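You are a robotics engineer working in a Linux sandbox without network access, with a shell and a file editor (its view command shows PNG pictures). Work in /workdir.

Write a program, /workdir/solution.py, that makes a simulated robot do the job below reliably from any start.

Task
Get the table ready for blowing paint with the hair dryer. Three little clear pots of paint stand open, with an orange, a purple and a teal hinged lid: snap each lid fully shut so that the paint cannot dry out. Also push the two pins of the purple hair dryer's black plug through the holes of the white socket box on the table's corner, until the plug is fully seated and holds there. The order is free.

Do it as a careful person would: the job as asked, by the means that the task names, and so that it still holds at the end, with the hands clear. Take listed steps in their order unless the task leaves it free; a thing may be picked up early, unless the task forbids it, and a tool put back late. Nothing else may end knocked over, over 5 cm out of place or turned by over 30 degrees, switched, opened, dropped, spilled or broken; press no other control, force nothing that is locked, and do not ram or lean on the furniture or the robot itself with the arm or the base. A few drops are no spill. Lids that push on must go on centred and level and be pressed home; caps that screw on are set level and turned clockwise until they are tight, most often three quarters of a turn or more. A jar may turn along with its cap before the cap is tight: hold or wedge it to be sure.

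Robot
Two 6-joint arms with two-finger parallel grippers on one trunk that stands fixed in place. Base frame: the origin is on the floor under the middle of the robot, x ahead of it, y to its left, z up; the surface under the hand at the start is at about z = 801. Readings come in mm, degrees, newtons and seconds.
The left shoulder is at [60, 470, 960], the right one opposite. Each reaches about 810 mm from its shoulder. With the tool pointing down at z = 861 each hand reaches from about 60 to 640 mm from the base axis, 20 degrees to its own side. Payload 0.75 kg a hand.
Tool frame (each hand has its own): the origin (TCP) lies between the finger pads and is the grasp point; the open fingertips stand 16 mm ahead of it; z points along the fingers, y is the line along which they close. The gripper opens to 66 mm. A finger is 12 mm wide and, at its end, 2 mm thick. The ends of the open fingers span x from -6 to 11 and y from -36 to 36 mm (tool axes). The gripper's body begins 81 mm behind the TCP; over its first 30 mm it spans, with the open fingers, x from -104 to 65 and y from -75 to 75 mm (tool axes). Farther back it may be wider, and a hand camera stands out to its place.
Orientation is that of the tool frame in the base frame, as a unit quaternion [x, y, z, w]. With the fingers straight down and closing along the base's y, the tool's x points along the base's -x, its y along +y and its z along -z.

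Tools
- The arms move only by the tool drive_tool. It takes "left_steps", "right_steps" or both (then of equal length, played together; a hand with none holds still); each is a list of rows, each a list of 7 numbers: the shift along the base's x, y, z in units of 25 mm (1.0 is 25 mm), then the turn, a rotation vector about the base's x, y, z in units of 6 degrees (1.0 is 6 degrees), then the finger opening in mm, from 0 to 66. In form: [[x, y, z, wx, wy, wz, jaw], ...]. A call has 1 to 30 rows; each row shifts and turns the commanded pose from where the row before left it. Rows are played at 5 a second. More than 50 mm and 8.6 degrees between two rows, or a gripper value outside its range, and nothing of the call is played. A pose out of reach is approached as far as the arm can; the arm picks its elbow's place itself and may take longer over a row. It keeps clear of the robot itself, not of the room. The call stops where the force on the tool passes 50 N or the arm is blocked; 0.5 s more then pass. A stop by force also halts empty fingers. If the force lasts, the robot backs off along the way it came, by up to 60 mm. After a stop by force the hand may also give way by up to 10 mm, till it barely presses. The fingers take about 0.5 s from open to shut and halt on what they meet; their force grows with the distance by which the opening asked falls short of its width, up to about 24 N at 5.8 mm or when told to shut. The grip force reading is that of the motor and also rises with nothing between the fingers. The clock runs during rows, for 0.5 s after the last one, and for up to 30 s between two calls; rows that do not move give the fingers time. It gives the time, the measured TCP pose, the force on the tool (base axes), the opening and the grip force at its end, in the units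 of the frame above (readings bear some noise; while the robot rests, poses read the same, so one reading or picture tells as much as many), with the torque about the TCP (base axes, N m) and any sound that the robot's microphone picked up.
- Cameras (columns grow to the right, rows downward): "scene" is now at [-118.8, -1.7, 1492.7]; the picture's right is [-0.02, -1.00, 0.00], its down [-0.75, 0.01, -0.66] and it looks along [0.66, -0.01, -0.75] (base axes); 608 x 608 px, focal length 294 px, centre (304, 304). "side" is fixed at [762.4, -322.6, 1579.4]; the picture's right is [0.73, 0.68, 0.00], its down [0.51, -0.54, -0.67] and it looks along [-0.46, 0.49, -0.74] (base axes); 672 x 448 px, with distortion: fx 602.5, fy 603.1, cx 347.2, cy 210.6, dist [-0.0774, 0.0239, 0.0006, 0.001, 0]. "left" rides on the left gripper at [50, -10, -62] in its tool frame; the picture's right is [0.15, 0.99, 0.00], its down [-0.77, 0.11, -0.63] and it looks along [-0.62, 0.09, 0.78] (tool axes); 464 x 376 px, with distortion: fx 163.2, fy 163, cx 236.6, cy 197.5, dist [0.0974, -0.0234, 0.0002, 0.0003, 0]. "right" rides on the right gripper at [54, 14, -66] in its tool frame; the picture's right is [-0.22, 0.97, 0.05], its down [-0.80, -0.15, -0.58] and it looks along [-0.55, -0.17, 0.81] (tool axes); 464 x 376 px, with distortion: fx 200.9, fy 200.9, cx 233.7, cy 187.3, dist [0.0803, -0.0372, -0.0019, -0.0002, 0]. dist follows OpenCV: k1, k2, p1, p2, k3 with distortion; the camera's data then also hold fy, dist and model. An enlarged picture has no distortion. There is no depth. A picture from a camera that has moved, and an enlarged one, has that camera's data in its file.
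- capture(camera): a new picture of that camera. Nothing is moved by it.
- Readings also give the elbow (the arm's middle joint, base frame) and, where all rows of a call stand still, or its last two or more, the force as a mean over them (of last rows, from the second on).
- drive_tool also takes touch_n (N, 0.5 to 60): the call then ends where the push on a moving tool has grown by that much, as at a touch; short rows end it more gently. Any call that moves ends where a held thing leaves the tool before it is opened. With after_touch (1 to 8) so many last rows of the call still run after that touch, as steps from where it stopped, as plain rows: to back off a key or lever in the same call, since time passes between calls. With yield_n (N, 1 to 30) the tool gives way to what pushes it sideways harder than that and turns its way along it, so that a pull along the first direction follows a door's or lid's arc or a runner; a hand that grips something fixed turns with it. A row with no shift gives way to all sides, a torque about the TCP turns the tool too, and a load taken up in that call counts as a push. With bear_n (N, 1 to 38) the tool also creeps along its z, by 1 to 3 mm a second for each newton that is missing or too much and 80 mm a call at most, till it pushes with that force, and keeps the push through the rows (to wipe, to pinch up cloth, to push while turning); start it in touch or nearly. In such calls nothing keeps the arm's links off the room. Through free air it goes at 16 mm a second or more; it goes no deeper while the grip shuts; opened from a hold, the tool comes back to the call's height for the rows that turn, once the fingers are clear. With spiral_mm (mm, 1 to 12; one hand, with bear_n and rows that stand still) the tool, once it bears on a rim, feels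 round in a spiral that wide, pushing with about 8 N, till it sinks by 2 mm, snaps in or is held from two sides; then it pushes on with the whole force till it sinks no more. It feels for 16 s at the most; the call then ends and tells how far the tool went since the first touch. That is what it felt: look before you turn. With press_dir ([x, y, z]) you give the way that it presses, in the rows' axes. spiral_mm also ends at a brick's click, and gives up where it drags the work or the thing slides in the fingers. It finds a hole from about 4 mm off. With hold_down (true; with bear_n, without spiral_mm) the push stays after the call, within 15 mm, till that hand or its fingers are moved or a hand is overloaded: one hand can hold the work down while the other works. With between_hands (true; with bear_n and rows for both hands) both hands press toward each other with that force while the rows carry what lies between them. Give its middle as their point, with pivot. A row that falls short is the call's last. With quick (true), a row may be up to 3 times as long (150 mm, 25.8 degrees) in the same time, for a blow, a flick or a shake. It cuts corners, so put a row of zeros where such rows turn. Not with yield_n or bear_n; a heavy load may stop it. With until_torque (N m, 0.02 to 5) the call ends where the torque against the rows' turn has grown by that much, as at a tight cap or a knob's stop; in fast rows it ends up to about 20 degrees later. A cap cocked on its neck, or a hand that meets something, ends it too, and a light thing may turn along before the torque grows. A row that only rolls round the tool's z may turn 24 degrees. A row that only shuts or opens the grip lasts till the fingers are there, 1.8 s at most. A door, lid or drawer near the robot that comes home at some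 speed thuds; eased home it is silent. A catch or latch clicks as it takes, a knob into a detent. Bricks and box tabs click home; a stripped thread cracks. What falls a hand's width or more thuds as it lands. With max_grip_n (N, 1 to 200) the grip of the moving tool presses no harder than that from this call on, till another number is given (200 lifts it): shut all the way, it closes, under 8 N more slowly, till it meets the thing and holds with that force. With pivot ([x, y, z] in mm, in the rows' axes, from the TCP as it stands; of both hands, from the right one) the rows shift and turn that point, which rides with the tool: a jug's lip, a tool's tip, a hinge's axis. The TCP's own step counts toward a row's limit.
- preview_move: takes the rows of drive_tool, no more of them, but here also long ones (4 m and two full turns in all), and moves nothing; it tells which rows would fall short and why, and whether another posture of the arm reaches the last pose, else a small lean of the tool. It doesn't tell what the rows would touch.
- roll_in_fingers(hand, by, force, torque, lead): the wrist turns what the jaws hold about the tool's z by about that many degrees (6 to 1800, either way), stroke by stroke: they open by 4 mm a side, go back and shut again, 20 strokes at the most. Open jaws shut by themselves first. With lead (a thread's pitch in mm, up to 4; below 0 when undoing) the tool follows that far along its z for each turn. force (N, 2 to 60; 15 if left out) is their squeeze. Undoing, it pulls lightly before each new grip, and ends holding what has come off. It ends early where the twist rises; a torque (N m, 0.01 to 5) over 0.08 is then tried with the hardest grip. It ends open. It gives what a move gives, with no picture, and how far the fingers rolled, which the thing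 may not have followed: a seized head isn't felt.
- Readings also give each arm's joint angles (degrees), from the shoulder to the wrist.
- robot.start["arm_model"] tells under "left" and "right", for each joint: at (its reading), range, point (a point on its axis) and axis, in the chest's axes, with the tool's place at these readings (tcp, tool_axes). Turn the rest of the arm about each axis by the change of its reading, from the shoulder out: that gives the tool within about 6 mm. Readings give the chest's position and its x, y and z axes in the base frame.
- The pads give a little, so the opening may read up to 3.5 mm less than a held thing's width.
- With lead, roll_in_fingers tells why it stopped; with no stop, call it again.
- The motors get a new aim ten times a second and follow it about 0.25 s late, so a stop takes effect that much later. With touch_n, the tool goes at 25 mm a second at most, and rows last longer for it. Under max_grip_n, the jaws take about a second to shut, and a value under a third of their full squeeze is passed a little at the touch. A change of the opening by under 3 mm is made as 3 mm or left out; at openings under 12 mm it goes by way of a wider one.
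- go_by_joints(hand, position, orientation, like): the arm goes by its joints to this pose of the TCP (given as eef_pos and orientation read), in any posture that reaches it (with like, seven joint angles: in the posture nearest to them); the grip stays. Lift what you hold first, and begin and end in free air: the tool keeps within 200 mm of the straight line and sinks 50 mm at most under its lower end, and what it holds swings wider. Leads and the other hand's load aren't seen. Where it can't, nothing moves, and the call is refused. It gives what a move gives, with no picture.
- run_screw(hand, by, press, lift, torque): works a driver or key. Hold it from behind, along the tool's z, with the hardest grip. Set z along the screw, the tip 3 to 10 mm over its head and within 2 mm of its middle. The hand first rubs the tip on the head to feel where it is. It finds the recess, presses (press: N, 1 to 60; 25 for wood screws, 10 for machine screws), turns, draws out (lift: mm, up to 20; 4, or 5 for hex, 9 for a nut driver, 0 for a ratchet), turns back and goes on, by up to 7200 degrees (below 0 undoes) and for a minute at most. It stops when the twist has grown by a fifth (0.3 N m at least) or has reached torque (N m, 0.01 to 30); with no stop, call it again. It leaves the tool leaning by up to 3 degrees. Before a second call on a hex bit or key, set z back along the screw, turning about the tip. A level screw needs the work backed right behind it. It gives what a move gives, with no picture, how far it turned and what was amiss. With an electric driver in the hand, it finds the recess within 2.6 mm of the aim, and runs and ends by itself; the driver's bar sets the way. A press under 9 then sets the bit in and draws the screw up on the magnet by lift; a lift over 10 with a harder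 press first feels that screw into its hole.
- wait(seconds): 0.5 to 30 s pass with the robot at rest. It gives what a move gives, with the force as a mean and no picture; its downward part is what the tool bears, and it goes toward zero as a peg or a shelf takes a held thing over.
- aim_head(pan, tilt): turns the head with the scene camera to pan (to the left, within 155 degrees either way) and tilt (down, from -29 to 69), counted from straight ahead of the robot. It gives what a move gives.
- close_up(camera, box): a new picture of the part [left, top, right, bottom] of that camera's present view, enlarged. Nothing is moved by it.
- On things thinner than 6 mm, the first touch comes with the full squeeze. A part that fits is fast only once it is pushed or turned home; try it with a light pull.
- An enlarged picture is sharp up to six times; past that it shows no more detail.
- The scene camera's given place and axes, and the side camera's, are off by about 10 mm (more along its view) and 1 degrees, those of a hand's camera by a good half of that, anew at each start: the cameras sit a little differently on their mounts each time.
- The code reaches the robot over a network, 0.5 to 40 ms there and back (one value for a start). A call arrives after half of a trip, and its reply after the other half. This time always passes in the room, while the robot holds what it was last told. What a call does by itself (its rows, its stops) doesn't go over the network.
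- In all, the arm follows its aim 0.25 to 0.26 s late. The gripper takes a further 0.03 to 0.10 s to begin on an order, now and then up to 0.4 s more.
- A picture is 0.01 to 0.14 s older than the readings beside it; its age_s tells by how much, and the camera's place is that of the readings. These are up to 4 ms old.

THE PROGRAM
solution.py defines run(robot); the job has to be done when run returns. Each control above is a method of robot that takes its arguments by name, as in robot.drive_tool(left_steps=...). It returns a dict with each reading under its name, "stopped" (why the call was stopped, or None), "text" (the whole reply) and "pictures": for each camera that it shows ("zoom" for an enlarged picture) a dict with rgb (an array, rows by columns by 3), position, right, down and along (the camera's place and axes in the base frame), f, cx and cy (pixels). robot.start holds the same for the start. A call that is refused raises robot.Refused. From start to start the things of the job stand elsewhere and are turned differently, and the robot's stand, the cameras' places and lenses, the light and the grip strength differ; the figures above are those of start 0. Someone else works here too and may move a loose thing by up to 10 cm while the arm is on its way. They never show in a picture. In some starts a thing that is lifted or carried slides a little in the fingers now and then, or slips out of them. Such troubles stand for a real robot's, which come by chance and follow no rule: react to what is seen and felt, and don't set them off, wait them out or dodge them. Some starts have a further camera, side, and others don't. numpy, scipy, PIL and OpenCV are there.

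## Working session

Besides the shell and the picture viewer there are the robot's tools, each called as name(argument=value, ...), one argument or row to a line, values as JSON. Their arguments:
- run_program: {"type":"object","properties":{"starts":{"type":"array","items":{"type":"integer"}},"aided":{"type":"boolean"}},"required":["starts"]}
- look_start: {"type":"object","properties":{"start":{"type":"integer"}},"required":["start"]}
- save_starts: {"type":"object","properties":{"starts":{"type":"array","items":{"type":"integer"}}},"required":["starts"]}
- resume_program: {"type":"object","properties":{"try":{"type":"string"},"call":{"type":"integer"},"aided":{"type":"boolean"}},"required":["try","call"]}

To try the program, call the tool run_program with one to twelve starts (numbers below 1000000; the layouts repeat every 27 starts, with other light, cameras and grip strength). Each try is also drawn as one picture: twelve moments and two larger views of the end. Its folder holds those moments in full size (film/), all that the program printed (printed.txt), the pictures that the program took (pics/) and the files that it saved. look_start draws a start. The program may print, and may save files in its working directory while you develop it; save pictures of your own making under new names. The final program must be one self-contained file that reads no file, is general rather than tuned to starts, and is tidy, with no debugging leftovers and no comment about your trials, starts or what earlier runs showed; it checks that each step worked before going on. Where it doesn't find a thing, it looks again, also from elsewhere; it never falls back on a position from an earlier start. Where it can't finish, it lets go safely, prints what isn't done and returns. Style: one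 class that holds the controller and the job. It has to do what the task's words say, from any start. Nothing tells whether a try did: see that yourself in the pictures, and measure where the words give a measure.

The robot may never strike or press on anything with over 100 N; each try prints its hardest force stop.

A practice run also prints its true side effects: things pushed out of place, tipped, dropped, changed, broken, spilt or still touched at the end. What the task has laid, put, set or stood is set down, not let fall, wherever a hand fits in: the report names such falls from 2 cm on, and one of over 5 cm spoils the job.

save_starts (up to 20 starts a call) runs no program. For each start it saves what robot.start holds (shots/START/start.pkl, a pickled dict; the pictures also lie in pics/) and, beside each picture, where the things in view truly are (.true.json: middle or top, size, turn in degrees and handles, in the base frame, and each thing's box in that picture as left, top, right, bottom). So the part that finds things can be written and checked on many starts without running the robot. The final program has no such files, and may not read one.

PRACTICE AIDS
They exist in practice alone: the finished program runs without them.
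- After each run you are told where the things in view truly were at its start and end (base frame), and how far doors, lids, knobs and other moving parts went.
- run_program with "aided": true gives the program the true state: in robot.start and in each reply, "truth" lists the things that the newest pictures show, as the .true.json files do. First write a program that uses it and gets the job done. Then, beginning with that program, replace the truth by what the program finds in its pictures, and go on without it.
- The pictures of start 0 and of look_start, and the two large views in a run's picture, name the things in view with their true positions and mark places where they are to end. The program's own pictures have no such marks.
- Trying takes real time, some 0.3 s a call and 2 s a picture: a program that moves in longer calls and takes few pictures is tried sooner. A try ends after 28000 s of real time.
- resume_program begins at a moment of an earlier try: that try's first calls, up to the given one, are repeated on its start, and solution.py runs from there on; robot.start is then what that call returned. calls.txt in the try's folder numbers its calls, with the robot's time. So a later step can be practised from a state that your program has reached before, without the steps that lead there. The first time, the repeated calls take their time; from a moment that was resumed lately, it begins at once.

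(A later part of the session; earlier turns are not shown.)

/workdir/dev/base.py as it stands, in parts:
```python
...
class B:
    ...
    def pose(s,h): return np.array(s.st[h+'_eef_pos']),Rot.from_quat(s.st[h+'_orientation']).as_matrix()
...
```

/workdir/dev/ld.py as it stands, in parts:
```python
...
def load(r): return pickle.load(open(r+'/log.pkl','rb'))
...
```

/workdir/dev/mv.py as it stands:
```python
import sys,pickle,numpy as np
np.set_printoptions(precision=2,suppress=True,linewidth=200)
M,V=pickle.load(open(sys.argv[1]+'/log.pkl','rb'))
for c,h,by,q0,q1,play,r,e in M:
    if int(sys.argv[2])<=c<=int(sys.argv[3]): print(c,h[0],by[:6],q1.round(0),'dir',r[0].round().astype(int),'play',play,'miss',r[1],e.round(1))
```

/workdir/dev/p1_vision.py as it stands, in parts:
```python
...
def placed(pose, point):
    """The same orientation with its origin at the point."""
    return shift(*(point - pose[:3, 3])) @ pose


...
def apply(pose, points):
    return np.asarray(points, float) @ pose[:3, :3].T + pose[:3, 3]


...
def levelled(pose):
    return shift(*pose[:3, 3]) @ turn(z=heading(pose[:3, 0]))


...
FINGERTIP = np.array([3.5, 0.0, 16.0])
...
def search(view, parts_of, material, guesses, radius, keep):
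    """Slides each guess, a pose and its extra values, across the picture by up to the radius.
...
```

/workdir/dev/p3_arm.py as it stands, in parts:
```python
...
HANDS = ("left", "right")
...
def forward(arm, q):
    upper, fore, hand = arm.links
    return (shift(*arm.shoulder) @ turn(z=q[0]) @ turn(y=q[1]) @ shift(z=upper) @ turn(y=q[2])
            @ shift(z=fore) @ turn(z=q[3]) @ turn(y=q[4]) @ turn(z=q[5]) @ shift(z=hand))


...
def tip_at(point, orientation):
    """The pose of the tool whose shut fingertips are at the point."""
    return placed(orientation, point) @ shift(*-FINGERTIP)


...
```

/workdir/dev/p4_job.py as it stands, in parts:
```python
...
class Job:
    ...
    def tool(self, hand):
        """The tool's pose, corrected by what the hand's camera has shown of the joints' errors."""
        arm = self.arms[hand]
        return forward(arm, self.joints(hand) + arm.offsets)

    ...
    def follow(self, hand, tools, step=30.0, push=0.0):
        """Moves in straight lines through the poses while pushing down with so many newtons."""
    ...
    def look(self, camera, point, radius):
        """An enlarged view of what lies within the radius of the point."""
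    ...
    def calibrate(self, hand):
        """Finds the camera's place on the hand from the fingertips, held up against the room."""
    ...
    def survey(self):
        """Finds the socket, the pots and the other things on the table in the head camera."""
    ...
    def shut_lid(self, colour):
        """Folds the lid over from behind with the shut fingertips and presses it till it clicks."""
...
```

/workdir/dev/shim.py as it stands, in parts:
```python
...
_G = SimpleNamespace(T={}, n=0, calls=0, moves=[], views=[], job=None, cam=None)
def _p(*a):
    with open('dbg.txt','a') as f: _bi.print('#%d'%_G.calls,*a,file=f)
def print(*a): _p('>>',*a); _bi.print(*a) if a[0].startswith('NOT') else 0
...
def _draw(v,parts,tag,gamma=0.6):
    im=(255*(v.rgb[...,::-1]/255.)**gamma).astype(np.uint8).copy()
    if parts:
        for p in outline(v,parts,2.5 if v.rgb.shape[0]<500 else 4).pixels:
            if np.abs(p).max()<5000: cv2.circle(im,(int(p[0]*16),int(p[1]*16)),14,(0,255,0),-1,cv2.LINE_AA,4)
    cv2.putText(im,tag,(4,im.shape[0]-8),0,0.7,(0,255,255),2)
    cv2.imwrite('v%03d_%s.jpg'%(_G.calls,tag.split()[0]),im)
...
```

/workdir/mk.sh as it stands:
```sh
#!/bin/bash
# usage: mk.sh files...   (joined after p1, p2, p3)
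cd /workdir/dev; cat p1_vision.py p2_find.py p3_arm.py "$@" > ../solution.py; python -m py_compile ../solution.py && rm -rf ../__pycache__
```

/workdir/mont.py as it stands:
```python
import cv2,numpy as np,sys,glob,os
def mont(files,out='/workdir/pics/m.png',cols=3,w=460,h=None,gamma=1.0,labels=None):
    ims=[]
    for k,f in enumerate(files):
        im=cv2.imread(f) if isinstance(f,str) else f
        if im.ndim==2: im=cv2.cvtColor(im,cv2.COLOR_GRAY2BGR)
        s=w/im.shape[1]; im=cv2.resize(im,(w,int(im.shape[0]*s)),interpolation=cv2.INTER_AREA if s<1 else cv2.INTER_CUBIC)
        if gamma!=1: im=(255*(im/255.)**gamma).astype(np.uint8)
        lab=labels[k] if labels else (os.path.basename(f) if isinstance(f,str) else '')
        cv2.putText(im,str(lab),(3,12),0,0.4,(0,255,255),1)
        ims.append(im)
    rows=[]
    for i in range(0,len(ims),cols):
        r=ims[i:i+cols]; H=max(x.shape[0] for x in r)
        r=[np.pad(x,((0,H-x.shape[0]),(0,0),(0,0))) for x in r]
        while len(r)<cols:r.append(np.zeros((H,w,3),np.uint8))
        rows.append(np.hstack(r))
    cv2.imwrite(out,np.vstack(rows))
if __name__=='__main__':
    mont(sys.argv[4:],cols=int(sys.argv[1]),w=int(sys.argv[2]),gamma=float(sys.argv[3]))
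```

```bash
cd /workdir && cat > dev/b1.py <<'E'
import sys,pickle,re,glob,numpy as np
sys.path.insert(0,'/workdir'); 
exec(open('/workdir/dev/p1_vision.py').read()+open('/workdir/dev/p2_find.py').read()+open('/workdir/dev/p3_arm.py').read())
np.set_printoptions(precision=2,suppress=True,linewidth=200)
arm=SimpleNamespace(shoulder=np.array([60,470,960.]),links=[305.9,300,199.8],offsets=np.zeros(6))
for r in sys.argv[1:]:
    M,V=pickle.load(open(r+'/log.pkl','rb'))
    F={int(l.split()[0][1:]):np.array(re.search(r'F \[(.*?)\]',l).group(1).split(),float) for l in open(r+'/dbg.txt') if ' F [' in l}
    last=0
    for c,h,by,q0,q1,play,(slack,strain),e in M:
        if by=='press' and c in F and c<125:
            if c>last+1: print(); qs=q1
            last=c
            P=np.array([apply(forward(arm,q1+s),FINGERTIP) for s in np.eye(7,6)*0.01]); J=np.degrees(P[:6]-P[6])/10
            print(c,'q',q1[[1,2,4]].round(1),'tau',(-J@F[c])[[1,2,4]].round(1),'lead',(strain+slack*play)[[1,2,4]],'e',e.round(1),F[c])
E
python dev/b1.py runs/012_start1 runs/012_start4
```

```text
29 q [42.8 70.  67.1] tau [ 2.1  1.  -0.2] lead [ 1.29 -0.12  0.27] e [-1.7  0.4 -4.4] [-0.5  1.   4.6]
30 q [42.9 70.6 66.1] tau [3.8 2.7 0.5] lead [ 1.55 -0.34  0.38] e [-2.1  0.6 -3.3] [ 2.4 -0.3  7.3]
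31 q [43.  70.5 65.7] tau [5.5 5.  1.5] lead [1.78 0.05 0.12] e [-0.5 -0.2  0.5] [ 6.7 -2.   9.9]
32 q [42.9 71.  65.2] tau [11.4  8.7  1.7] lead [3.06 0.25 0.52] e [-0.7 -0.   0.3] [ 6.9 -3.9 21.8]
33 q [42.9 71.2 65.1] tau [13.1  7.9  0.3] lead [4.15 0.68 0.48] e [-1.6  0.3 -0.5] [ 1.5 -0.7 26.8]
34 q [42.9 71.4 64.7] tau [17.7 12.4  1.9] lead [5.36 1.18 0.55] e [-1.6  0.2  0.1] [ 7.8 -3.7 34.7]
35 q [42.8 71.4 64.7] tau [4.9 3.5 0.6] lead [ 1.3   0.05 -0.01] e [-0.  -0.   0.5] [ 2.5 -1.4  9.4]

56 q [62.8 32.4 82.8] tau [3.8 3.  1.2] lead [ 1.73  0.38 -0.39] e [-1.6  0.2 -0.8] [ 4.7 -3.   5.6]
57 q [62.7 34.3 81.5] tau [9.2 8.1 3.7] lead [ 3.16 -0.55  0.57] e [-4.1  2.3 -7.8] [14.1 -9.7 12.7]
58 q [62.2 35.3 80.2] tau [13.5 10.8  4.1] lead [ 3.94 -0.4   0.46] e [-2.9  1.1  0.8] [ 14.4 -11.9  19.9]
59 q [62.3 35.3 80.3] tau [17.7 12.7  3.8] lead [5.17 0.27 0.37] e [-3.3  1.6  0.2] [ 13.5 -10.6  27.6]
60 q [61.9 36.  79.8] tau [17.2  8.6 -0.3] lead [6.82 0.36 0.8 ] e [-3.6  1.9  0.7] [-2.1  1.1 30.5]
61 q [62.  36.2 79.8] tau [24.6 16.1  3.6] lead [8.08 0.83 0.81] e [-4.5  2.6 -0.7] [13.2 -8.8 39.9]
62 q [61.7 36.6 79.5] tau [3.6 3.3 1.5] lead [ 1.73 -0.33  0.26] e [-0.1  0.2  1. ] [ 5.2 -4.6  5. ]

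87 q [65.7 31.2 59.4] tau [7.8 8.3 5. ] lead [ 2.08 -0.28  0.44] e [-2.5  1.4 -4.9] [ 18.9 -10.8   8.3]
88 q [65.7 31.3 58.8] tau [9.2 8.5 4.6] lead [2.32 0.23 0.18] e [-1.1  0.5  0.9] [16.5 -9.  10.8]
89 q [65.1 32.7 58.2] tau [12.2  9.7  4.3] lead [ 4.47 -0.27  1.78] e [-3.3  1.4  0.4] [13.1 -7.2 16. ]
90 q [65.  32.9 58.7] tau [20.9 17.5  8.3] lead [6.08 0.48 2.2 ] e [-5.3  2.5  0.3] [ 27.  -14.6  26.6]
91 q [64.4 33.9 58.7] tau [22.4 16.1  6. ] lead [ 7.44 -0.08  2.59] e [-8.5  3.8  0.7] [15.4 -8.2 31.3]

113 q [66.6 28.9 62.9] tau [11.3 10.8  6.1] lead [ 2.39 -0.11  0.8 ] e [-0.7 -0.  -3. ] [ 22.4 -12.3  13. ]
114 q [66.7 28.8 62.9] tau [9.5 7.8 3.8] lead [2.47 0.48 0.14] e [-0.6 -0.2  1. ] [12.5 -6.6 12.2]
115 q [66.2 29.9 62.6] tau [14.9 12.5  6.1] lead [4.48 0.22 1.38] e [-2.7  0.6  0.4] [ 20.9 -10.1  18.9]
116 q [65.6 31.  62.5] tau [21.5 16.2  6.7] lead [6.54 0.06 2.27] e [-5.4  2.2  0.5] [ 19.6 -10.9  29.3]

32 q [52.8 53.8 76.1] tau [2.4 1.4 0.1] lead [1.15 0.19 0.02] e [-0.9  1.  -5.3] [ 0.2 -0.6  4.6]
33 q [52.9 54.2 75.2] tau [6.1 5.5 1.9] lead [ 1.4   0.3  -0.03] e [-0.3  0.4 -2.4] [ 7.3 -6.2  9.5]
34 q [52.9 54.3 74.7] tau [8.2 7.7 2.9] lead [1.68 0.43 0.01] e [ 0.8 -0.5  0.8] [10.  -9.6 12.5]
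35 q [52.6 54.9 74.4] tau [11.3  7.6  1.2] lead [3.1  0.51 0.27] e [-0.1  0.4  0.3] [ 5.4 -3.9 20.3]
36 q [52.7 55.  74.4] tau [16.3 11.5  2.3] lead [4.31 1.12 0.11] e [-0.3  0.8  0.4] [ 9.  -7.8 28.7]
37 q [52.7 55.3 73.9] tau [20.9 14.5  2.6] lead [5.52 1.49 0.39] e [-0.2  1.  -0.7] [10.1 -9.5 37.1]
38 q [52.6 55.4 73.8] tau [5.5 3.7 0.5] lead [ 1.35 -0.03  0.12] e [-0.3 -0.4  0.2] [ 1.7 -2.6  9.9]

59 q [47.9 62.4 72.3] tau [ 1.3 -0.1 -0.7] lead [ 1.22  0.33 -0.06] e [-0.7  0.1 -3.5] [-2.8  1.2  3.3]
60 q [48.4 62.3 72.2] tau [3.8 3.4 1. ] lead [ 1.06  0.82 -0.56] e [-0.2 -0.1 -2.5] [ 4.7 -2.2  6.5]
61 q [48.5 62.3 71.9] tau [5.6 4.9 1.5] lead [ 1.25  1.03 -0.79] e [ 0.6 -0.1  0.2] [ 6.2 -3.9  9.5]
62 q [48.3 63.2 70.8] tau [10.7  9.8  3.1] lead [2.59 0.83 0.16] e [ 0.4  0.3 -2. ] [13.8 -6.9 17.7]
63 q [48.3 63.2 70.8] tau [ 2.9 -0.3 -1.7] lead [ 1.25  0.09 -0.03] e [-0.  -0.1  0. ] [-6.4  3.7  7.7]

90 q [ 23.6 103.3  55.5] tau [ 0.5 -0.6 -0.6] lead [ 0.72  0.29 -0.13] e [-1.1  0.1 -3. ] [-2.9  0.7  2.4]
91 q [ 24.  103.4  55.1] tau [3.  3.4 0.9] lead [ 0.79  0.5  -0.48] e [-0.8  0.1 -1.7] [ 4.1 -2.3  6.9]
92 q [ 24.2 103.4  54.7] tau [3.7 3.3 0.5] lead [ 0.9   0.66 -0.53] e [ 0.1 -0.5 -0.3] [ 1.9 -2.3  9.6]
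93 q [ 24.1 103.9  54.2] tau [6.1 4.8 0.4] lead [ 1.91  0.83 -0.36] e [-0.7  0.3 -0.5] [ 2.2 -1.5 16.5]
94 q [ 24.2 104.1  53.6] tau [12.1 11.2  2. ] lead [ 2.84  1.19 -0.13] e [-0.5  0.1 -0.4] [ 9.  -5.6 30.9]
95 q [ 24.1 104.1  53.7] tau [ 0.7 -2.3 -1.9] lead [ 1.02  0.06 -0.06] e [-0.2 -0.2  0.3] [-7.   4.6  4.9]
```

```bash
cd /workdir && cat dev/dv.py dev/ld.py; ls runs | tr '\n' ' '; grep -h "plug scene" runs/012_start3/dbg.txt | head -12 | cut -c1-150;  grep -h "plug scene" runs/012_start6/dbg.txt | head -12 | cut -c1-150
```

```text
from ld import *
import time
exec(open('/workdir/dev/p1_vision.py').read()+open('/workdir/dev/p2_find.py').read())
def tool(st,h):
    T=shift(*st[h+'_eef_pos']); T[:3,:3]=Rotation.from_quat(st[h+'_orientation']).as_matrix(); return T
def draw(v,parts,im=None,col=(0,255,0),gamma=0.6,sp=1.5):
    if im is None: im=(255*(v.rgb[...,::-1]/255.)**gamma).astype(np.uint8).copy()
    if parts:
      for p in outline(v,parts,sp).pixels:
        if np.abs(p).max()<5000: cv2.circle(im,(int(p[0]*16),int(p[1]*16)),14,col,-1,cv2.LINE_AA,4)
    return im
def mounts(r,L):
    import os
    f=r+'/mounts.pkl'; f='/workdir/dev/cache_'+r.split('/')[-1]+'.pkl'
    if os.path.exists(f): return pickle.load(open(f,'rb'))
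    import a4; M={}
    for h in ('left','right'):
        es=[e for e in L if e['tag']=='fing' and e['cam']==h]
        q=a4.calib(es,h,np.array([5.75,-4,1.4,.22,.42,.32,.085,.08,0]))[0]; q[0]-=2.65
        C=inv(tool(es[0]['st'],h))@camera_pose(es[0]['pic'])
        M[h]=inv(shift(*q[:3])@shift(*C[:3,3])@turn(*q[3:6])@shift(*-C[:3,3]))@C
    pickle.dump(M,open(f,'wb')); return M
def hview(e,M,L):
    h=e['cam']; cast=colour_cast(L[0]['st']['pictures'][h]['rgb'])
    if h not in M: return make_view(e['pic'],camera_pose(e['pic']),cast)
    T=tool(e['st'],h); return make_view(e['pic'],T@M[h],cast,finger_parts(T,e['st'][h+'_opening']))
def tpot(t):
    a=t['axis']; return shift(*t['pivot'])@turn(z=np.degrees(np.arctan2(a[0],-a[1])))@inv(HINGE),t['now']
import sys,pickle,glob; sys.path[:0]=['/workdir','/workdir/dev']
import numpy as np, cv2
from mont import mont
np.set_printoptions(precision=2,suppress=True,linewidth=200)
def runs(pat): return sorted(glob.glob(f'/workdir/runs/{pat}'),key=lambda s:(s.split('/')[-1][:3],int(s.split('start')[-1].split('_')[0])))
def load(r): return pickle.load(open(r+'/log.pkl','rb'))
def bgr(e): return e['pic']['rgb'][...,::-1].copy()
if __name__=='__main__':
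    pat,tags,cols,w,g=sys.argv[1:6]; ims=[];lab=[]
    for r in runs(pat):
        for i,e in enumerate(load(r)):
            if e['tag'] in tags.split(','): ims.append(bgr(e)); lab.append(r.split('start')[-1]+' '+str(i))
    mont(ims,cols=int(cols),w=int(w),gamma=float(g),labels=lab)
003_start0 005_start0 005_start5 006_start1 006_start11 006_start2 006_start3 006_start4 006_start8 007_start5 008_start0 009_start0 010_start0 010_start3 011_start11 011_start3 012_start1 012_start2 012_start3 012_start4 012_start5 012_start6 012_start7 012_start8 #88 plug scene 0.58 [ 566.5 -106.7  790.9] yaw -84.8 tilt 7.5 [] ERR [  2.5 -16.7 -38.6] [-4.5  6.  -1. ] 0 0.9s
#89 plug scene 0.50 [312.8 -99.7 826.9] yaw 96.5 tilt 2.2 [] ERR [-251.2   -9.7   -2.6] [   1.5   -3.2 -179.5] 0 0.9s
#90 plug scene 0.45 [ 465.  -187.5  811.8] yaw 5.9 tilt 1.1 [] ERR [-99.  -97.5 -17.7] [-0.7  1.  89.9] 0 0.9s
#91 plug scene 0.49 [ 433.  -174.6  854.6] yaw 99.5 tilt 4.6 [] ERR [-131.   -84.6   25.1] [   4.1    5.9 -176.4] 0 1.0s
#92 plug scene 0.41 [457.3 130.5 806.8] yaw -81.0 tilt 4.0 [] ERR [-106.7  220.5  -22.7] [ 3.6 -1.7  2.9] 0 0.9s
#93 plug scene 0.47 [300.8  72.6 814.6] yaw 96.3 tilt 3.0 [] ERR [-263.2  162.6  -14.9] [   3.8   -2.7 -179.6] 0 1.0s
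#94 plug scene 0.46 [661.5   3.4 803.4] yaw 107.9 tilt 6.0 [] ERR [ 97.5  93.4 -26.1] [   8.2    3.2 -167.9] 0 0.9s
#95 plug scene 0.46 [ 669.7 -166.5  809.7] yaw -81.4 tilt 2.4 [] ERR [105.7 -76.5 -19.8] [ 2.1 -1.1  2.5] 0 0.9s
#96 plug scene 0.44 [676.    8.9 808.7] yaw 106.1 tilt 5.6 [] ERR [112.   98.9 -20.8] [   4.1    7.2 -169.9] 0 0.9s
#97 plug scene 0.35 [ 588.1 -419.5  835.1] yaw 59.3 tilt 4.7 [] ERR [  24.1 -329.5    5.6] [ -6.    1.3 143.2] 0 1.0s
#98 plug scene 0.33 [ 435.7 -339.   844.3] yaw -35.2 tilt 1.1 [] ERR [-128.3 -249.    14.8] [-0.5 -1.  48.8] 0 0.9s
#99 plug scene 0.40 [ 716.  -462.3  851. ] yaw -112.1 tilt 2.5 [] ERR [ 152.  -372.3   21.5] [  2.4   0.8 -28.1] 0 0.9s
#91 plug scene 0.55 [298.1 -89.1 831.8] yaw 93.2 tilt 2.4 [] ERR [-126.9   -0.1   -3.7] [ -2.8  -1.4 142.1] 5 0.9s
#92 plug scene 0.43 [613.   -3.4 852.6] yaw 100.3 tilt 6.6 [] ERR [188.   85.6  17.1] [  7.8   4.4 149. ] 5 1.0s
#93 plug scene 0.47 [ 304.7 -188.5  826.4] yaw -178.9 tilt 4.1 [] ERR [-120.3  -99.5   -9.1] [  -4.5    2.3 -129.8] 5 0.9s
#94 plug scene 0.48 [ 541.3 -174.1  840.8] yaw -88.6 tilt 1.2 [] ERR [116.3 -85.1   5.3] [ -1.1   0.6 -39.6] 5 0.9s
#95 plug scene 0.44 [442.   41.4 846. ] yaw 0.9 tilt 4.0 [] ERR [ 17.  130.4  10.5] [-2.4 -3.3 49.9] 5 1.1s
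#96 plug scene 0.38 [513.8 134.1 830.3] yaw -167.5 tilt 4.5 [] ERR [ 88.8 223.1  -5.2] [  -3.    -4.5 -118.4] 5 1.0s
#97 plug scene 0.44 [656.6  -3.3 815.9] yaw 102.5 tilt 0.4 [] ERR [231.6  85.7 -19.6] [  0.4  -0.4 151.5] 5 0.9s
#98 plug scene 0.44 [ 667.3 -176.3  813.3] yaw 5.3 tilt 2.9 [] ERR [242.3 -87.3 -22.2] [ 3.   0.5 54.2] 5 1.0s
#99 plug scene 0.39 [751.9  60.5 842.9] yaw -173.7 tilt 6.9 [] ERR [326.9 149.5   7.4] [  -7.5    4.1 -124.5] 5 1.0s
#100 plug scene 0.33 [ 417.  -351.7  833.5] yaw -38.9 tilt 2.8 [] ERR [  -8.  -262.7   -2. ] [ 0.9 -2.7 10.1] 5 1.0s
#101 plug scene 0.36 [ 616.8 -441.8  852.6] yaw 56.0 tilt 3.0 [] ERR [ 191.8 -352.8   17.1] [ -3.4  -0.9 105. ] 5 0.9s
#102 plug scene 0.35 [ 776.2 -467.6  847.2] yaw 91.1 tilt 3.7 [] ERR [ 351.2 -378.6   11.7] [  2.8   3.9 140. ] 5 1.0s
```

```bash
cd /workdir && grep -h "purple" runs/012_start2/dbg.txt | head -8 | cut -c1-150;  head -60 runs/012_start8/dbg.txt | grep -v press| cut -c1-160 | head -40
```

```text
#13 purple scene 0.37 [621.  208.7 847.5] yaw -50.2 tilt 0.9 [100.] ERR [-5.3 -7.   2.5] [-0.8  0.5 -0.7] 100.0 0.8s
#68 purple left 0.18 [631.3 218.  858.9] yaw -50.5 tilt 0.4 [100.] ERR [ 5.   2.3 13.9] [ 0.2 -0.4 -1.1] 100.0 0.4s
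#68 >> Trouble in shutting the purple lid: the pot is not seen where it was.
#73 purple scene 0.36 [616.2 200.4 856.2] yaw -58.6 tilt 1.8 [107.5] ERR [-10.2 -15.3  11.2] [ 0.   1.8 -9.1] 100.0 0.8s
#76 purple left 0.25 [628.3 206.  864.7] yaw -58.8 tilt 2.5 [108.] ERR [ 2.  -9.7 19.7] [-2.5 -0.1 -9.4] 100.0 0.4s
#76 >> Trouble in shutting the purple lid: the pot is not seen where it was.
#81 purple scene 0.35 [614.3 206.7 853.3] yaw -50.3 tilt 0.9 [99.8] ERR [-12.   -9.    8.3] [-0.7  0.5 -0.8] 100.0 0.8s
#85 purple left 0.19 [630.9 217.9 857.9] yaw -50.6 tilt 0.5 [100.1] ERR [ 4.5  2.2 12.9] [ 0.4 -0.3 -1.2] 100.0 0.5s
#2 fingers left 0.64 [ 6.1 -1.  -8.6] yaw 0.1 tilt 0.2 [] 0.2s
#4 fingers right 0.66 [-6.9 -1.3  6.7] yaw -0.1 tilt 0.2 [] 0.2s
#6 socket scene 0.12 [430.7 -27.6 834.3] yaw 4.0 tilt 0.5 [] ERR [ 43.7 256.4  -1.7] [  0.2  -0.5 -84. ] 0 0.6s
#7 socket scene 0.69 [ 375.3 -296.   863.6] yaw 87.4 tilt 0.5 [] ERR [-11.7 -12.   27.6] [-0.5 -0.1 -0.6] 0 0.5s
#8 orange scene 0.04 [407.9 -18.9 841.2] yaw -38.6 tilt 0.5 [119.7] ERR [-50.3 -96.8  10.2] [ -0.1  -0.5 -27.7] 104.7 0.7s
#9 orange scene 0.68 [452.   61.2 853. ] yaw -12.1 tilt 0.9 [106.5] ERR [ -6.3 -16.7  22. ] [-0.2  0.9 -1.1] 104.7 0.8s
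#10 teal scene 0.48 [473.4 171.5 819.1] yaw 6.7 tilt 1.0 [3.4] ERR [ 19.9  -9.5 -11.9] [ -0.2  -0.9 -10.8] 108.7 0.8s
#11 teal scene 0.70 [447.1 163.7 854.2] yaw 16.9 tilt 0.7 [109.6] ERR [ -6.4 -17.3  23.2] [-0.6  0.2 -0.7] 108.7 0.8s
#12 purple scene 0.78 [643.4 146.8 848.8] yaw 37.3 tilt 0.8 [94.] ERR [  0.8 -17.3  17.8] [-0.8 -0.  -2.5] 93.0 0.7s
#15 teal left 0.81 [457.8 195.6 836.9] yaw 19.8 tilt 3.8 [108.4] ERR [ 4.4 14.6  5.9] [ 3.4 -1.6  2.3] 108.7 0.4s
#18 teal left 0.89 [449.6 174.8 834.9] yaw 20.0 tilt 0.2 [108.8] ERR [-3.9 -6.3  3.9] [0.1 0.1 2.5] 108.7 0.4s
#25 teal left 0.23 [468.4 172.5 843.9] yaw 20.1 tilt 2.0 [22.7] ERR [-33.8 -15.6  12.9] [-1.9 -0.8  9.1] 80.6 0.4s
#25 >> Trouble in shutting the teal lid: the pot is not seen where it was.
#28 orange scene 0.04 [419.   -9.2 828.4] yaw 1.2 tilt 1.0 [121.] ERR [-39.2 -87.1  -2.6] [-0.2 -1.  12.2] 104.7 0.8s
#29 orange scene 0.64 [458.   61.7 845.7] yaw -13.9 tilt 0.8 [106.6] ERR [ -0.2 -16.2  14.7] [ 0.2  0.8 -2.9] 104.7 0.8s
#30 teal scene 0.32 [531.3 179.9 815.7] yaw 139.3 tilt 0.8 [60.7] ERR [ 29.   -8.2 -15.3] [ -1.    0.2 128.3] 80.6 0.8s
#31 teal scene 0.38 [633.2 410.4 827.1] yaw 160.3 tilt 0.3 [31.3] ERR [131.  222.3  -3.9] [ -0.2   0.3 149.3] 80.6 0.7s
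#32 purple scene 0.78 [646.9 147.5 845.7] yaw 37.4 tilt 0.8 [93.7] ERR [  4.3 -16.5  14.7] [-0.7  0.1 -2.3] 93.0 0.7s
#35 teal left 0.30 [613.5 389.8 770.1] yaw 167.3 tilt 2.7 [20.] ERR [111.3 201.8 -60.9] [  0.5   3.7 156.3] 80.6 0.4s
#35 >> Trouble in shutting the teal lid: the pot is not seen where it was.
#38 orange scene 0.04 [386.9 -12.4 828.1] yaw 168.4 tilt 0.4 [30.8] ERR [-71.3 -90.3  -2.9] [  0.7   0.  179.4] 104.7 0.8s
#39 orange scene 0.64 [457.9  61.7 845.7] yaw -13.8 tilt 0.9 [106.6] ERR [ -0.3 -16.2  14.7] [ 0.2  0.8 -2.8] 104.7 0.8s
#40 teal scene 0.54 [510.8 175.7 835.9] yaw -0.7 tilt 0.5 [4.8] ERR [  8.6 -12.4   4.9] [ -0.5   0.1 -11.7] 80.6 0.8s
#41 teal scene 0.26 [525.5 178.8 821.9] yaw 172.3 tilt 1.5 [57.5] ERR [23.3 -9.3 -9.1] [ -2.    0.8 161.3] 80.6 0.8s
#42 teal scene 0.33 [632.1 409.8 827.7] yaw 158.7 tilt 0.7 [32.1] ERR [129.9 221.7  -3.3] [  0.6   0.6 147.7] 80.6 0.8s
#43 purple scene 0.77 [647.6 147.7 845. ] yaw 37.4 tilt 0.9 [93.8] ERR [  5.1 -16.4  14. ] [-0.8  0.2 -2.3] 93.0 0.8s
#46 teal left 0.51 [500.2 178.9 825. ] yaw -6.4 tilt 3.1 [2.] ERR [-2.  -9.2 -6. ] [  0.9  -2.9 -17.3] 80.6 0.4s
#49 teal left 0.56 [491.7 179.3 839.4] yaw -9.2 tilt 3.9 [-0.3] ERR [-10.6  -8.8   8.4] [ -2.5  -3.  -20.2] 80.6 0.4s
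#66 teal left 0.47 [487.9 178.  834.2] yaw -9.1 tilt 3.0 [-7.2] ERR [-12.4  -9.8   3.2] [  0.4  -3.  -19.5] 87.3 0.4s
#80 teal left 0.49 [486.1 177.9 825.8] yaw -7.3 tilt 1.8 [0.2] ERR [-14.2 -10.   -5.2] [  1.2  -1.3 -17.7] 87.3 0.4s
#80 >> Trouble in shutting the teal lid: the lid did not snap shut.
#83 orange scene 0.04 [424.5 -16.9 817.8] yaw -16.2 tilt 0.4 [119.7] ERR [-33.7 -94.8 -13.2] [-0.  -0.4 -5.3] 104.7 0.8s
#84 orange scene 0.64 [461.2  62.1 842.1] yaw -14.1 tilt 0.7 [106.1] ERR [  3.  -15.8  11.1] [ 0.2  0.6 -3.1] 104.7 0.9s
#85 teal scene 0.55 [517.  178.6 827. ] yaw -8.3 tilt 1.2 [-0.9] ERR [16.8 -9.3 -4. ] [ -1.2   0.1 -18.7] 87.3 0.8s
#86 teal scene 0.17 [608.2 108.6 820. ] yaw -41.9 tilt 0.9 [122.8] ERR [108.  -79.3 -11. ] [ -0.9  -0.  -52.3] 87.3 0.8s
#87 teal scene 0.37 [653.9 399.8 817.2] yaw 179.8 tilt 0.3 [23.4] ERR [153.7 212.  -13.8] [  0.5   0.1 169.4] 87.3 0.8s
#88 purple scene 0.74 [657.5 149.3 835.9] yaw 37.2 tilt 1.9 [93.8] ERR [ 15.  -14.8   4.9] [-1.2  1.5 -2.5] 93.0 0.8s
#91 teal left 0.51 [487.7 177.4 809.3] yaw -4.6 tilt 1.3 [11.7] ERR [-12.6 -10.4 -21.7] [ -0.5  -1.2 -15. ] 87.3 0.5s
#93 teal left 0.56 [475.2 179.6 839.6] yaw -9.6 tilt 2.8 [-4.2] ERR [-25.1  -8.2   8.6] [ -1.9  -2.1 -20. ] 87.3 0.4s
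#111 teal left 0.46 [477.  180.2 829.8] yaw 1.6 tilt 1.2 [-8.2] ERR [-22.3  -7.3  -1.2] [ 0.2 -1.2 -8.1] 91.3 0.4s
```

```bash
cd /workdir && python mont.py 3 460 1 runs/012_start2/v013_purple.jpg runs/012_start2/v068_purple.jpg runs/012_start8/v018_teal.jpg runs/012_start8/v025_teal.jpg runs/012_start8/v040_teal.jpg runs/012_start8/v049_teal.jpg; python dev/mv.py runs/012_start8 16 24; grep -v press runs/012_start8/dbg.txt | awk '{n=substr($1,2)+0} n>=192 && n<=262' | grep -v scene | cut -c1-150
```

```text
16 l move [-44.  33.  74.   3.  75. -54.] dir [ 1  1  1  1 -1  1] play [0.24 1.21 0.5  0.06 0.3  0.25] miss [-0.04  0.58 -1.27  0.42  0.4  -0.23] [-4.2  2.4 -1.7]
17 l move [-44.  33.  73.   3.  75. -54.] dir [ 0  1 -1  1  1 -1] play [0.24 1.3  0.5  0.07 0.3  0.22] miss [-0.03  0.11 -0.27 -0.    0.07  0.34] [-0.5  0.9 -0.5]
20 l move [-44.  36.  77.   4.  68. -55.] dir [ 0  1  1 -1 -1 -1] play [0.24 1.3  0.54 0.07 0.31 0.18] miss [ 0.    0.28 -0.77 -0.12  0.8   0.09] [-0.5  1.  -1.5]
21 l move [-36.  46.  66.   3.  70. -47.] dir [ 1  1 -1 -1 -1  1] play [0.24 1.3  0.46 0.07 0.26 0.18] miss [ 0.06 -0.15  0.29  0.26 -0.18 -0.19] [-0.3 -1.5  0.1]
22 l move [-42.  33.  73.   3.  75. -53.] dir [-1 -1  1  1 -1 -1] play [0.24 1.3  0.41 0.08 0.26 0.15] miss [-0.32 -0.04  1.22  0.25 -0.98 -0.5 ] [ 3.2 -0.7  5.8]
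23 l move [-43.  33.  75.   4.  73. -54.] dir [-1 -1  1  1 -1 -1] play [0.24 1.3  0.41 0.08 0.26 0.15] miss [ 0.42  0.13 -0.21 -0.44  0.36  0.63] [-1.  -1.5 -0.1]
#192 >> NOT DONE: shutting the teal lid.
#194 orange left 0.38 [435.5  76.4 821.7] yaw -15.9 tilt 5.7 [116.4] ERR [-22.7  -1.5  -9.3] [-0.1  5.7 -4.9] 104.7 0.5s
#194 >> Trouble in shutting the orange lid: the pot is not seen where it was.
#208 orange left 0.68 [437.7  76.6 818.3] yaw -8.8 tilt 6.4 [115.7] ERR [-20.5  -1.3 -12.7] [0.2 6.4 2.2] 104.7 0.5s
#210 orange left 0.80 [436.1  81.2 824.3] yaw -6.4 tilt 4.3 [105.4] ERR [-22.1   3.2  -6.7] [1.5 4.  4.5] 104.7 0.4s
#218 orange left 0.77 [439.8  79.1 840.2] yaw -8.5 tilt 6.6 [5.8] ERR [-19.4   0.5   9.2] [1.6 6.4 3. ] 4.3 0.4s
#227    !! drive_tool None ['heard: click']
#232 orange left 0.79 [442.3  79.2 843.1] yaw -7.5 tilt 6.3 [1.4] ERR [-15.8   0.6  12.1] [1.2 6.2 4. ] -0.0 0.5s
#232 >> Done: shutting the orange lid.
#235 purple left 0.71 [618.6 152.5 835.9] yaw 43.4 tilt 1.7 [90.8] ERR [-23.9 -11.6   4.9] [0.3 1.7 3.7] 93.0 0.4s
#237 purple left 0.79 [623.4 155.3 845.6] yaw 44.0 tilt 3.7 [92.3] ERR [-19.1  -8.7  14.6] [-1.5  3.4  4.2] 93.0 0.4s
#243 purple left 0.75 [629.9 155.2 845. ] yaw 41.6 tilt 4.7 [15.1] ERR [-12.8  -9.7  14. ] [-2.4  4.   2.3] 13.8 0.5s
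#254    !! drive_tool None ['heard: click']
#259 purple left 0.82 [632.7 155.1 850. ] yaw 40.4 tilt 3.9 [1.4] ERR [ -6.8 -10.   19. ] [-2.8  2.7  0.7] -0.0 0.4s
#259 >> Done: shutting the purple lid.
```

View /workdir/pics/m.png

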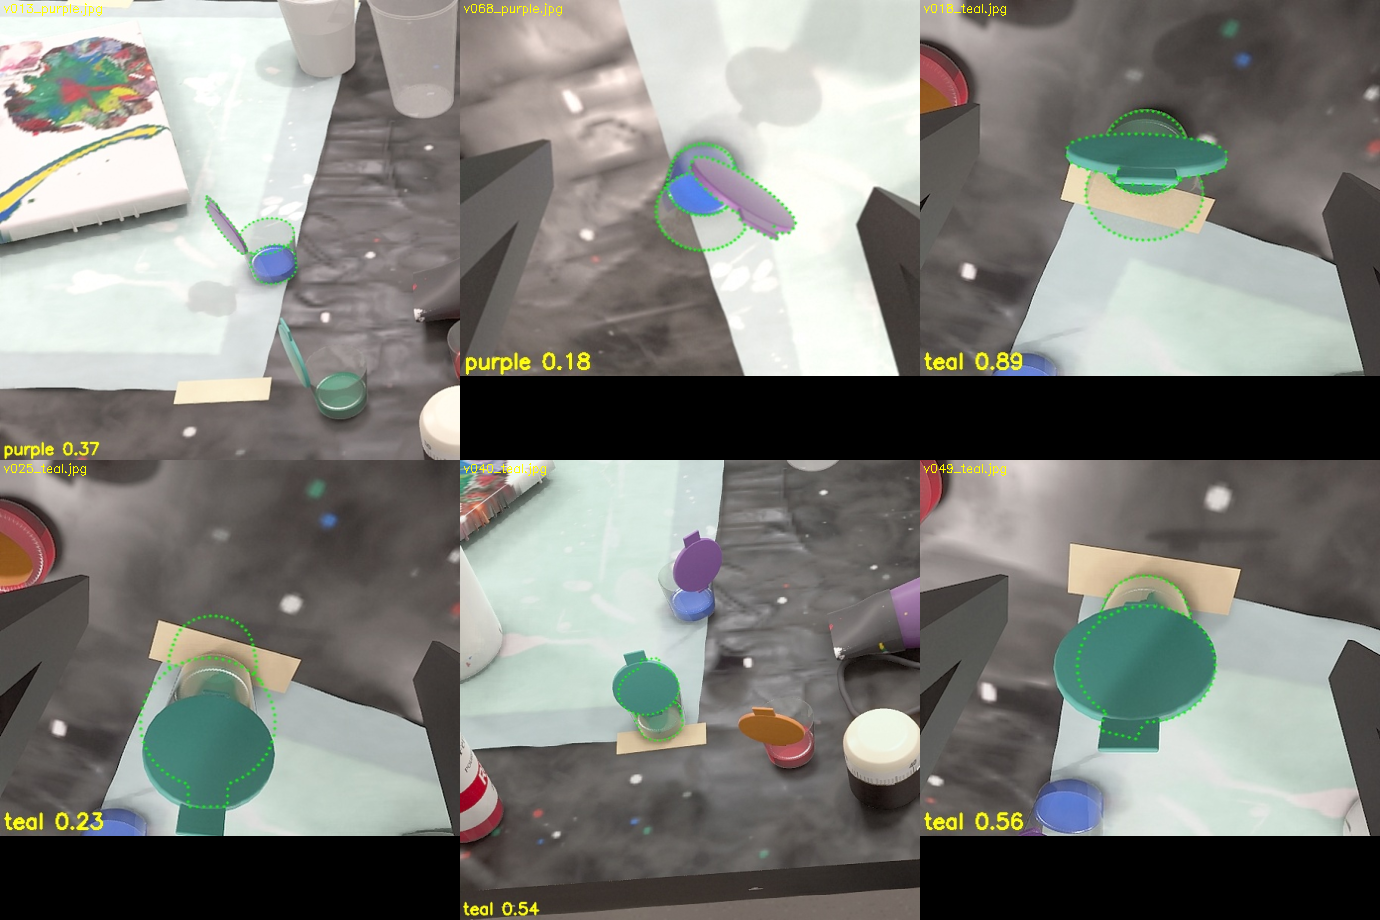

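```bash
cd /workdir && cat > dev/x3.py <<'E'
def _main(j):
    for hand in HANDS: j.calibrate(hand)
    j.survey()
    mv=j.move
    def move(hand,*tools,**k):
        if len(tools)==5:
            pts=[j.tool(hand)]+list(tools)
            seq=[placed(pts[1],p) for p in np.linspace(pts[0][:3,3],pts[1][:3,3],4)]+[placed(pts[1],(pts[1]+pts[2])[:3,3]/2)]+list(tools[1:])
            for t in seq:
                j.follow(hand,[t],8)
                v=j.look('side',j.pots['teal'].pose[:3,3]+[0,0,30],85); _draw(v,None,'sweep',0.8)
                _p(_G.T['teal pot lid'],_G.T['teal-lidded pot'])
            raise SystemError
        return mv(hand,*tools,**k)
    j.move=move
    try: j.shut_lid('teal')
    except SystemError: pass
E
./mk.sh p4_job.py shim.py x3.py
```

```text
(no output)
```

run_program(
  starts=[8],
  aided=true,
)

```text
start 8: the program ran to its end; ended at 31 s after 37 calls; force stops 0; side effects: pot was pushed out of place; the hand isn't clear of pot lid; picture: runs/013_start8/film.png
truly, at the start (base frame, mm): orange pot lid middle [424.0, 85.0, 859.0], turned to 104.7 degrees (shut 0.0, open 130.0); purple pot lid middle [620.0, 146.0, 860.0], turned to 93.0 degrees (shut 0.0, open 130.0); teal pot lid middle [419.0, 170.0, 858.0], turned to 108.7 degrees (shut 0.0, open 130.0); hair dryer plug middle [457.0, -142.0, 812.0], turned 135.0 degrees; table socket middle [387.0, -284.0, 825.0], turned 88.0 degrees; bottle cap middle [419.0, 337.0, 939.0], turned 30.0 degrees; bottle cap middle [414.0, 420.0, 939.0], turned 128.0 degrees; red paint bottle middle [419.0, 337.0, 867.0], turned 30.0 degrees; timer dial middle [416.0, 0.0, 838.0], turned to 0.0 degrees (shut 0.0, open 355.0); kitchen timer middle [416.0, 0.0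, 808.0], turned 75.0 degrees; teal-lidded pot middle [454.0, 181.0, 811.0], turned 108.0 degrees; yellow paint bottle middle [414.0, 420.0, 867.0], turned 128.0 degrees; pouring medium pump middle [597.0, 393.0, 990.0], slid to -0.0 (shut 0.0, open 18.0); orange-lidded pot middle [459.0, 78.0, 811.0], turned 79.0 degrees; hair dryer middle [651.0, -62.0, 814.0], turned 96.0 degrees; bottle cap middle [490.0, 519.0, 939.0], turned 80.0 degrees
truly, at the end (base frame, mm): orange pot lid middle [424.0, 85.0, 859.0], turned to 104.7 degrees (shut 0.0, open 130.0); purple pot lid middle [620.0, 146.0, 860.0], turned to 93.0 degrees (shut 0.0, open 130.0); teal pot lid middle [483.0, 184.0, 860.0], turned to 82.2 degrees (shut 0.0, open 130.0); hair dryer plug middle [457.0, -142.0, 812.0], turned 135.0 degrees; table socket middle [387.0, -284.0, 825.0], turned 88.0 degrees; teal-lidded pot middle [507.0, 189.0, 811.0], turned 101.0 degrees; orange-lidded pot middle [459.0, 78.0, 811.0], turned 79.0 degrees; red paint bottle middle [419.0, 337.0, 867.0], turned 30.0 degrees; bottle cap middle [419.0, 337.0, 939.0], turned 30.0 degrees; purple-lidded pot middle [643.0, 165.0, 811.0], turned 130.0 degrees; timer dial middle [416.0, 0.0, 838.0], turned to 0.0 degrees (shut 0.0, open 355.0); kitchen timer middle [416.0, 0.0, 808.0], turned 75.0 degrees; yellow paint bottle middle [414.0, 420.0, 867.0], turned 128.0 degrees; pouring medium bottle middle [615.0, 386.0, 878.0], turned -112.0 degrees; bottle cap middle [414.0, 420.0, 939.0], turned 128.0 degrees; pouring medium pump middle [597.0, 393.0, 990.0], slid to -0.0 (shut 0.0, open 18.0)
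truly, parts that move: orange pot lid turns from 0 (shut) to 130 (open) degrees: 104.7 at the start, 104.7 to 104.7 on the way, 104.7 at the end; purple pot lid turns from 0 (shut) to 130 (open) degrees: 93 at the start, 93 to 93 on the way, 93 at the end; teal pot lid turns from 0 (shut) to 130 (open) degrees: 108.7 at the start, 82.2 to 108.7 on the way, 82.2 at the end; timer dial turns from 0 (shut) to 355 (open) degrees: 0 at the start, 0 to 0 on the way, 0 at the end; pouring medium pump slides from 0 (shut) to 18 (open) mm: -0 at the start, -0 to -0 on the way, -0 at the end
```

```bash
cd /workdir && python mont.py 4 340 1 runs/013_start8/v*_sweep.jpg; tail -9 runs/013_start8/dbg.txt | python -c "
import sys,re
for l in sys.stdin: print(re.findall(r\"'(?:now|centre|tilt|yaw)': (?:\[.*?\]|[-0-9.]+)\",l))"; tail -1 runs/013_start8/dbg.txt
```

```text
["'centre': [419.0, 170.0, 858.0]", "'now': 108.7", "'centre': [454.0, 181.0, 811.0]", "'yaw': 108.0", "'tilt': 0"]
["'centre': [423.0, 171.0, 858.0]", "'now': 108.7", "'centre': [458.0, 182.0, 811.0]", "'yaw': 107.0", "'tilt': 0"]
["'centre': [437.0, 175.0, 859.0]", "'now': 108.2", "'centre': [472.0, 185.0, 811.0]", "'yaw': 106.0", "'tilt': 0"]
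["'centre': [449.0, 179.0, 859.0]", "'now': 106.9", "'centre': [485.0, 187.0, 811.0]", "'yaw': 104.0", "'tilt': 0"]
["'centre': [456.0, 180.0, 859.0]", "'now': 105.3", "'centre': [491.0, 188.0, 811.0]", "'yaw': 103.0", "'tilt': 0"]
["'centre': [465.0, 181.0, 859.0]", "'now': 104.2", "'centre': [499.0, 188.0, 811.0]", "'yaw': 102.0", "'tilt': 0"]
["'centre': [476.0, 183.0, 860.0]", "'now': 97.3", "'centre': [507.0, 189.0, 811.0]", "'yaw': 101.0", "'tilt': 0"]
["'centre': [482.0, 184.0, 860.0]", "'now': 84.2", "'centre': [507.0, 189.0, 811.0]", "'yaw': 101.0", "'tilt': 0"]
["'centre': [483.0, 184.0, 860.0]", "'now': 82.2", "'centre': [507.0, 189.0, 811.0]", "'yaw': 101.0", "'tilt': 0"]
#37 {'name': 'teal pot lid', 'centre': [483.0, 184.0, 860.0], 'handles': [[487.0, 185.0, 889.0]], 'moves': 'turns', 'axis': [0.19, -0.98, 0.0], 'pivot': [481.0, 184.0, 832.0], 'now': 82.2, 'shut_open': [0.0, 130.0]} {'name': 'teal-lidded pot', 'centre': [507.0, 189.0, 811.0], 'size': [48.0, 47.0, 40.0], 'yaw': 101.0, 'tilt': 0, 'foot_top_z': [791.0, 831.0]}
```

View /workdir/pics/m.png

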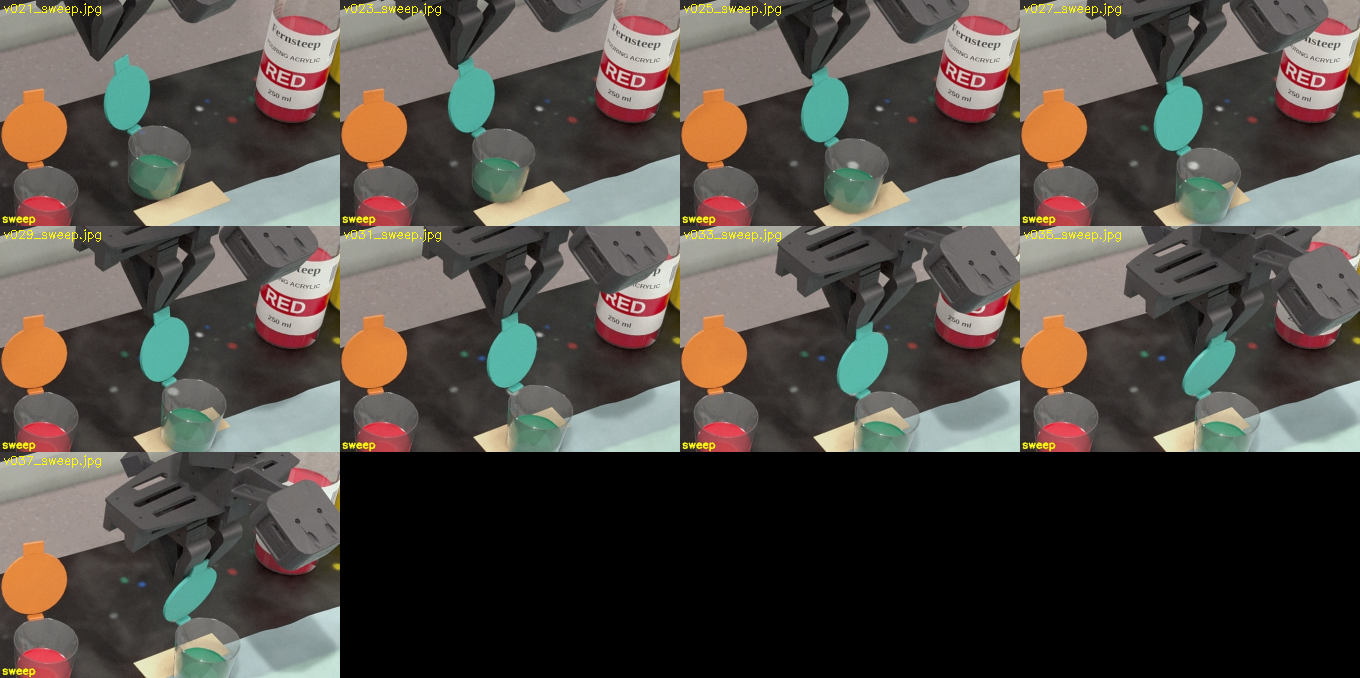

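```bash
cd /workdir && for s in 1 2 3 4 5 6 7 8; do echo start $s; grep -E "^#[0-9]+ (teal|orange|purple) (left|right)" runs/012_start$s/dbg.txt | awk '{print $2,$4,$(NF-1)}' | head -12 | tr '\n' ';'; echo; done
cat > dev/x3.py <<'E'
def _main(j):
    for hand in HANDS: j.calibrate(hand)
    j.survey()
    mv=j.move
    def move(hand,*tools,**k):
        if len(tools)==5:
            pot=j.pots['teal']
            for x,z in [(-58,42),(-50,46),(-42,49),(-34,51),(-28,52),(-22,50),(-14,44),(-6,36),(4,24),(10,11)]:
                j.follow(hand,[tip_at(apply(levelled(pot.pose),[x,0,z]),tools[0])],8)
                v=j.look('side',j.pots['teal'].pose[:3,3]+[0,0,30],85); _draw(v,None,'sweep',0.8)
                _p(_G.T['teal pot lid'],_G.T['teal-lidded pot'])
            raise SystemError
        return mv(hand,*tools,**k)
    j.move=move
    try: j.shut_lid('teal')
    except SystemError: pass
E
./mk.sh p4_job.py shim.py x3.py
```

```text
start 1
teal 0.75 89.9;teal 0.85 89.9;teal 0.80 14.2;teal 0.80 -0.0;orange 0.60 100.0;orange 0.87 100.0;orange 0.78 4.7;orange 0.81 -0.0;purple 0.85 90.0;purple 0.76 90.0;purple 0.81 13.6;purple 0.87 3.9;
start 2
teal 0.70 91.8;teal 0.66 91.8;teal 0.80 13.5;teal 0.83 -0.0;orange 0.88 91.6;orange 0.88 91.6;orange 0.76 14.2;orange 0.81 -0.0;purple 0.18 100.0;purple 0.25 100.0;purple 0.19 100.0;purple 0.22 100.0;
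start 3
orange 0.88 103.9;orange 0.85 103.9;orange 0.85 18.3;orange 0.81 -0.0;teal 0.75 100.0;teal 0.84 100.0;teal 0.78 12.1;teal 0.79 -0.0;purple 0.82 96.1;purple 0.83 96.1;purple 0.78 13.3;purple 0.81 -0.0;
start 4
orange 0.76 93.9;orange 0.71 93.9;orange 0.80 12.4;orange 0.82 -0.0;purple 0.80 103.5;purple 0.79 103.5;purple 0.78 15.7;purple 0.79 -0.0;teal 0.71 100.0;teal 0.65 100.0;teal 0.75 13.4;teal 0.67 -0.0;
start 5
teal 0.67 96.4;teal 0.64 96.4;teal 0.80 12.0;teal 0.80 -0.0;orange 0.82 89.9;orange 0.86 89.9;orange 0.82 11.5;orange 0.81 -0.0;purple 0.77 107.4;purple 0.78 107.4;purple 0.75 9.1;purple 0.74 -0.0;
start 6
teal 0.63 100.0;teal 0.61 100.0;teal 0.78 12.5;teal 0.80 -0.0;orange 0.76 100.0;orange 0.77 100.0;orange 0.81 10.9;orange 0.78 -0.0;purple 0.74 94.2;purple 0.74 94.2;purple 0.81 13.0;purple 0.75 -0.0;
start 7
teal 0.72 100.0;teal 0.73 100.0;teal 0.85 9.2;teal 0.83 -0.0;orange 0.79 100.0;orange 0.81 100.0;orange 0.79 9.6;orange 0.74 3.9;orange 0.75 -0.0;purple 0.79 108.6;purple 0.80 108.6;purple 0.79 14.7;
start 8
teal 0.81 108.7;teal 0.89 108.7;teal 0.23 80.6;teal 0.30 80.6;teal 0.51 80.6;teal 0.56 80.6;teal 0.47 87.3;teal 0.49 87.3;teal 0.51 87.3;teal 0.56 87.3;teal 0.46 91.3;teal 0.52 91.3;
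```

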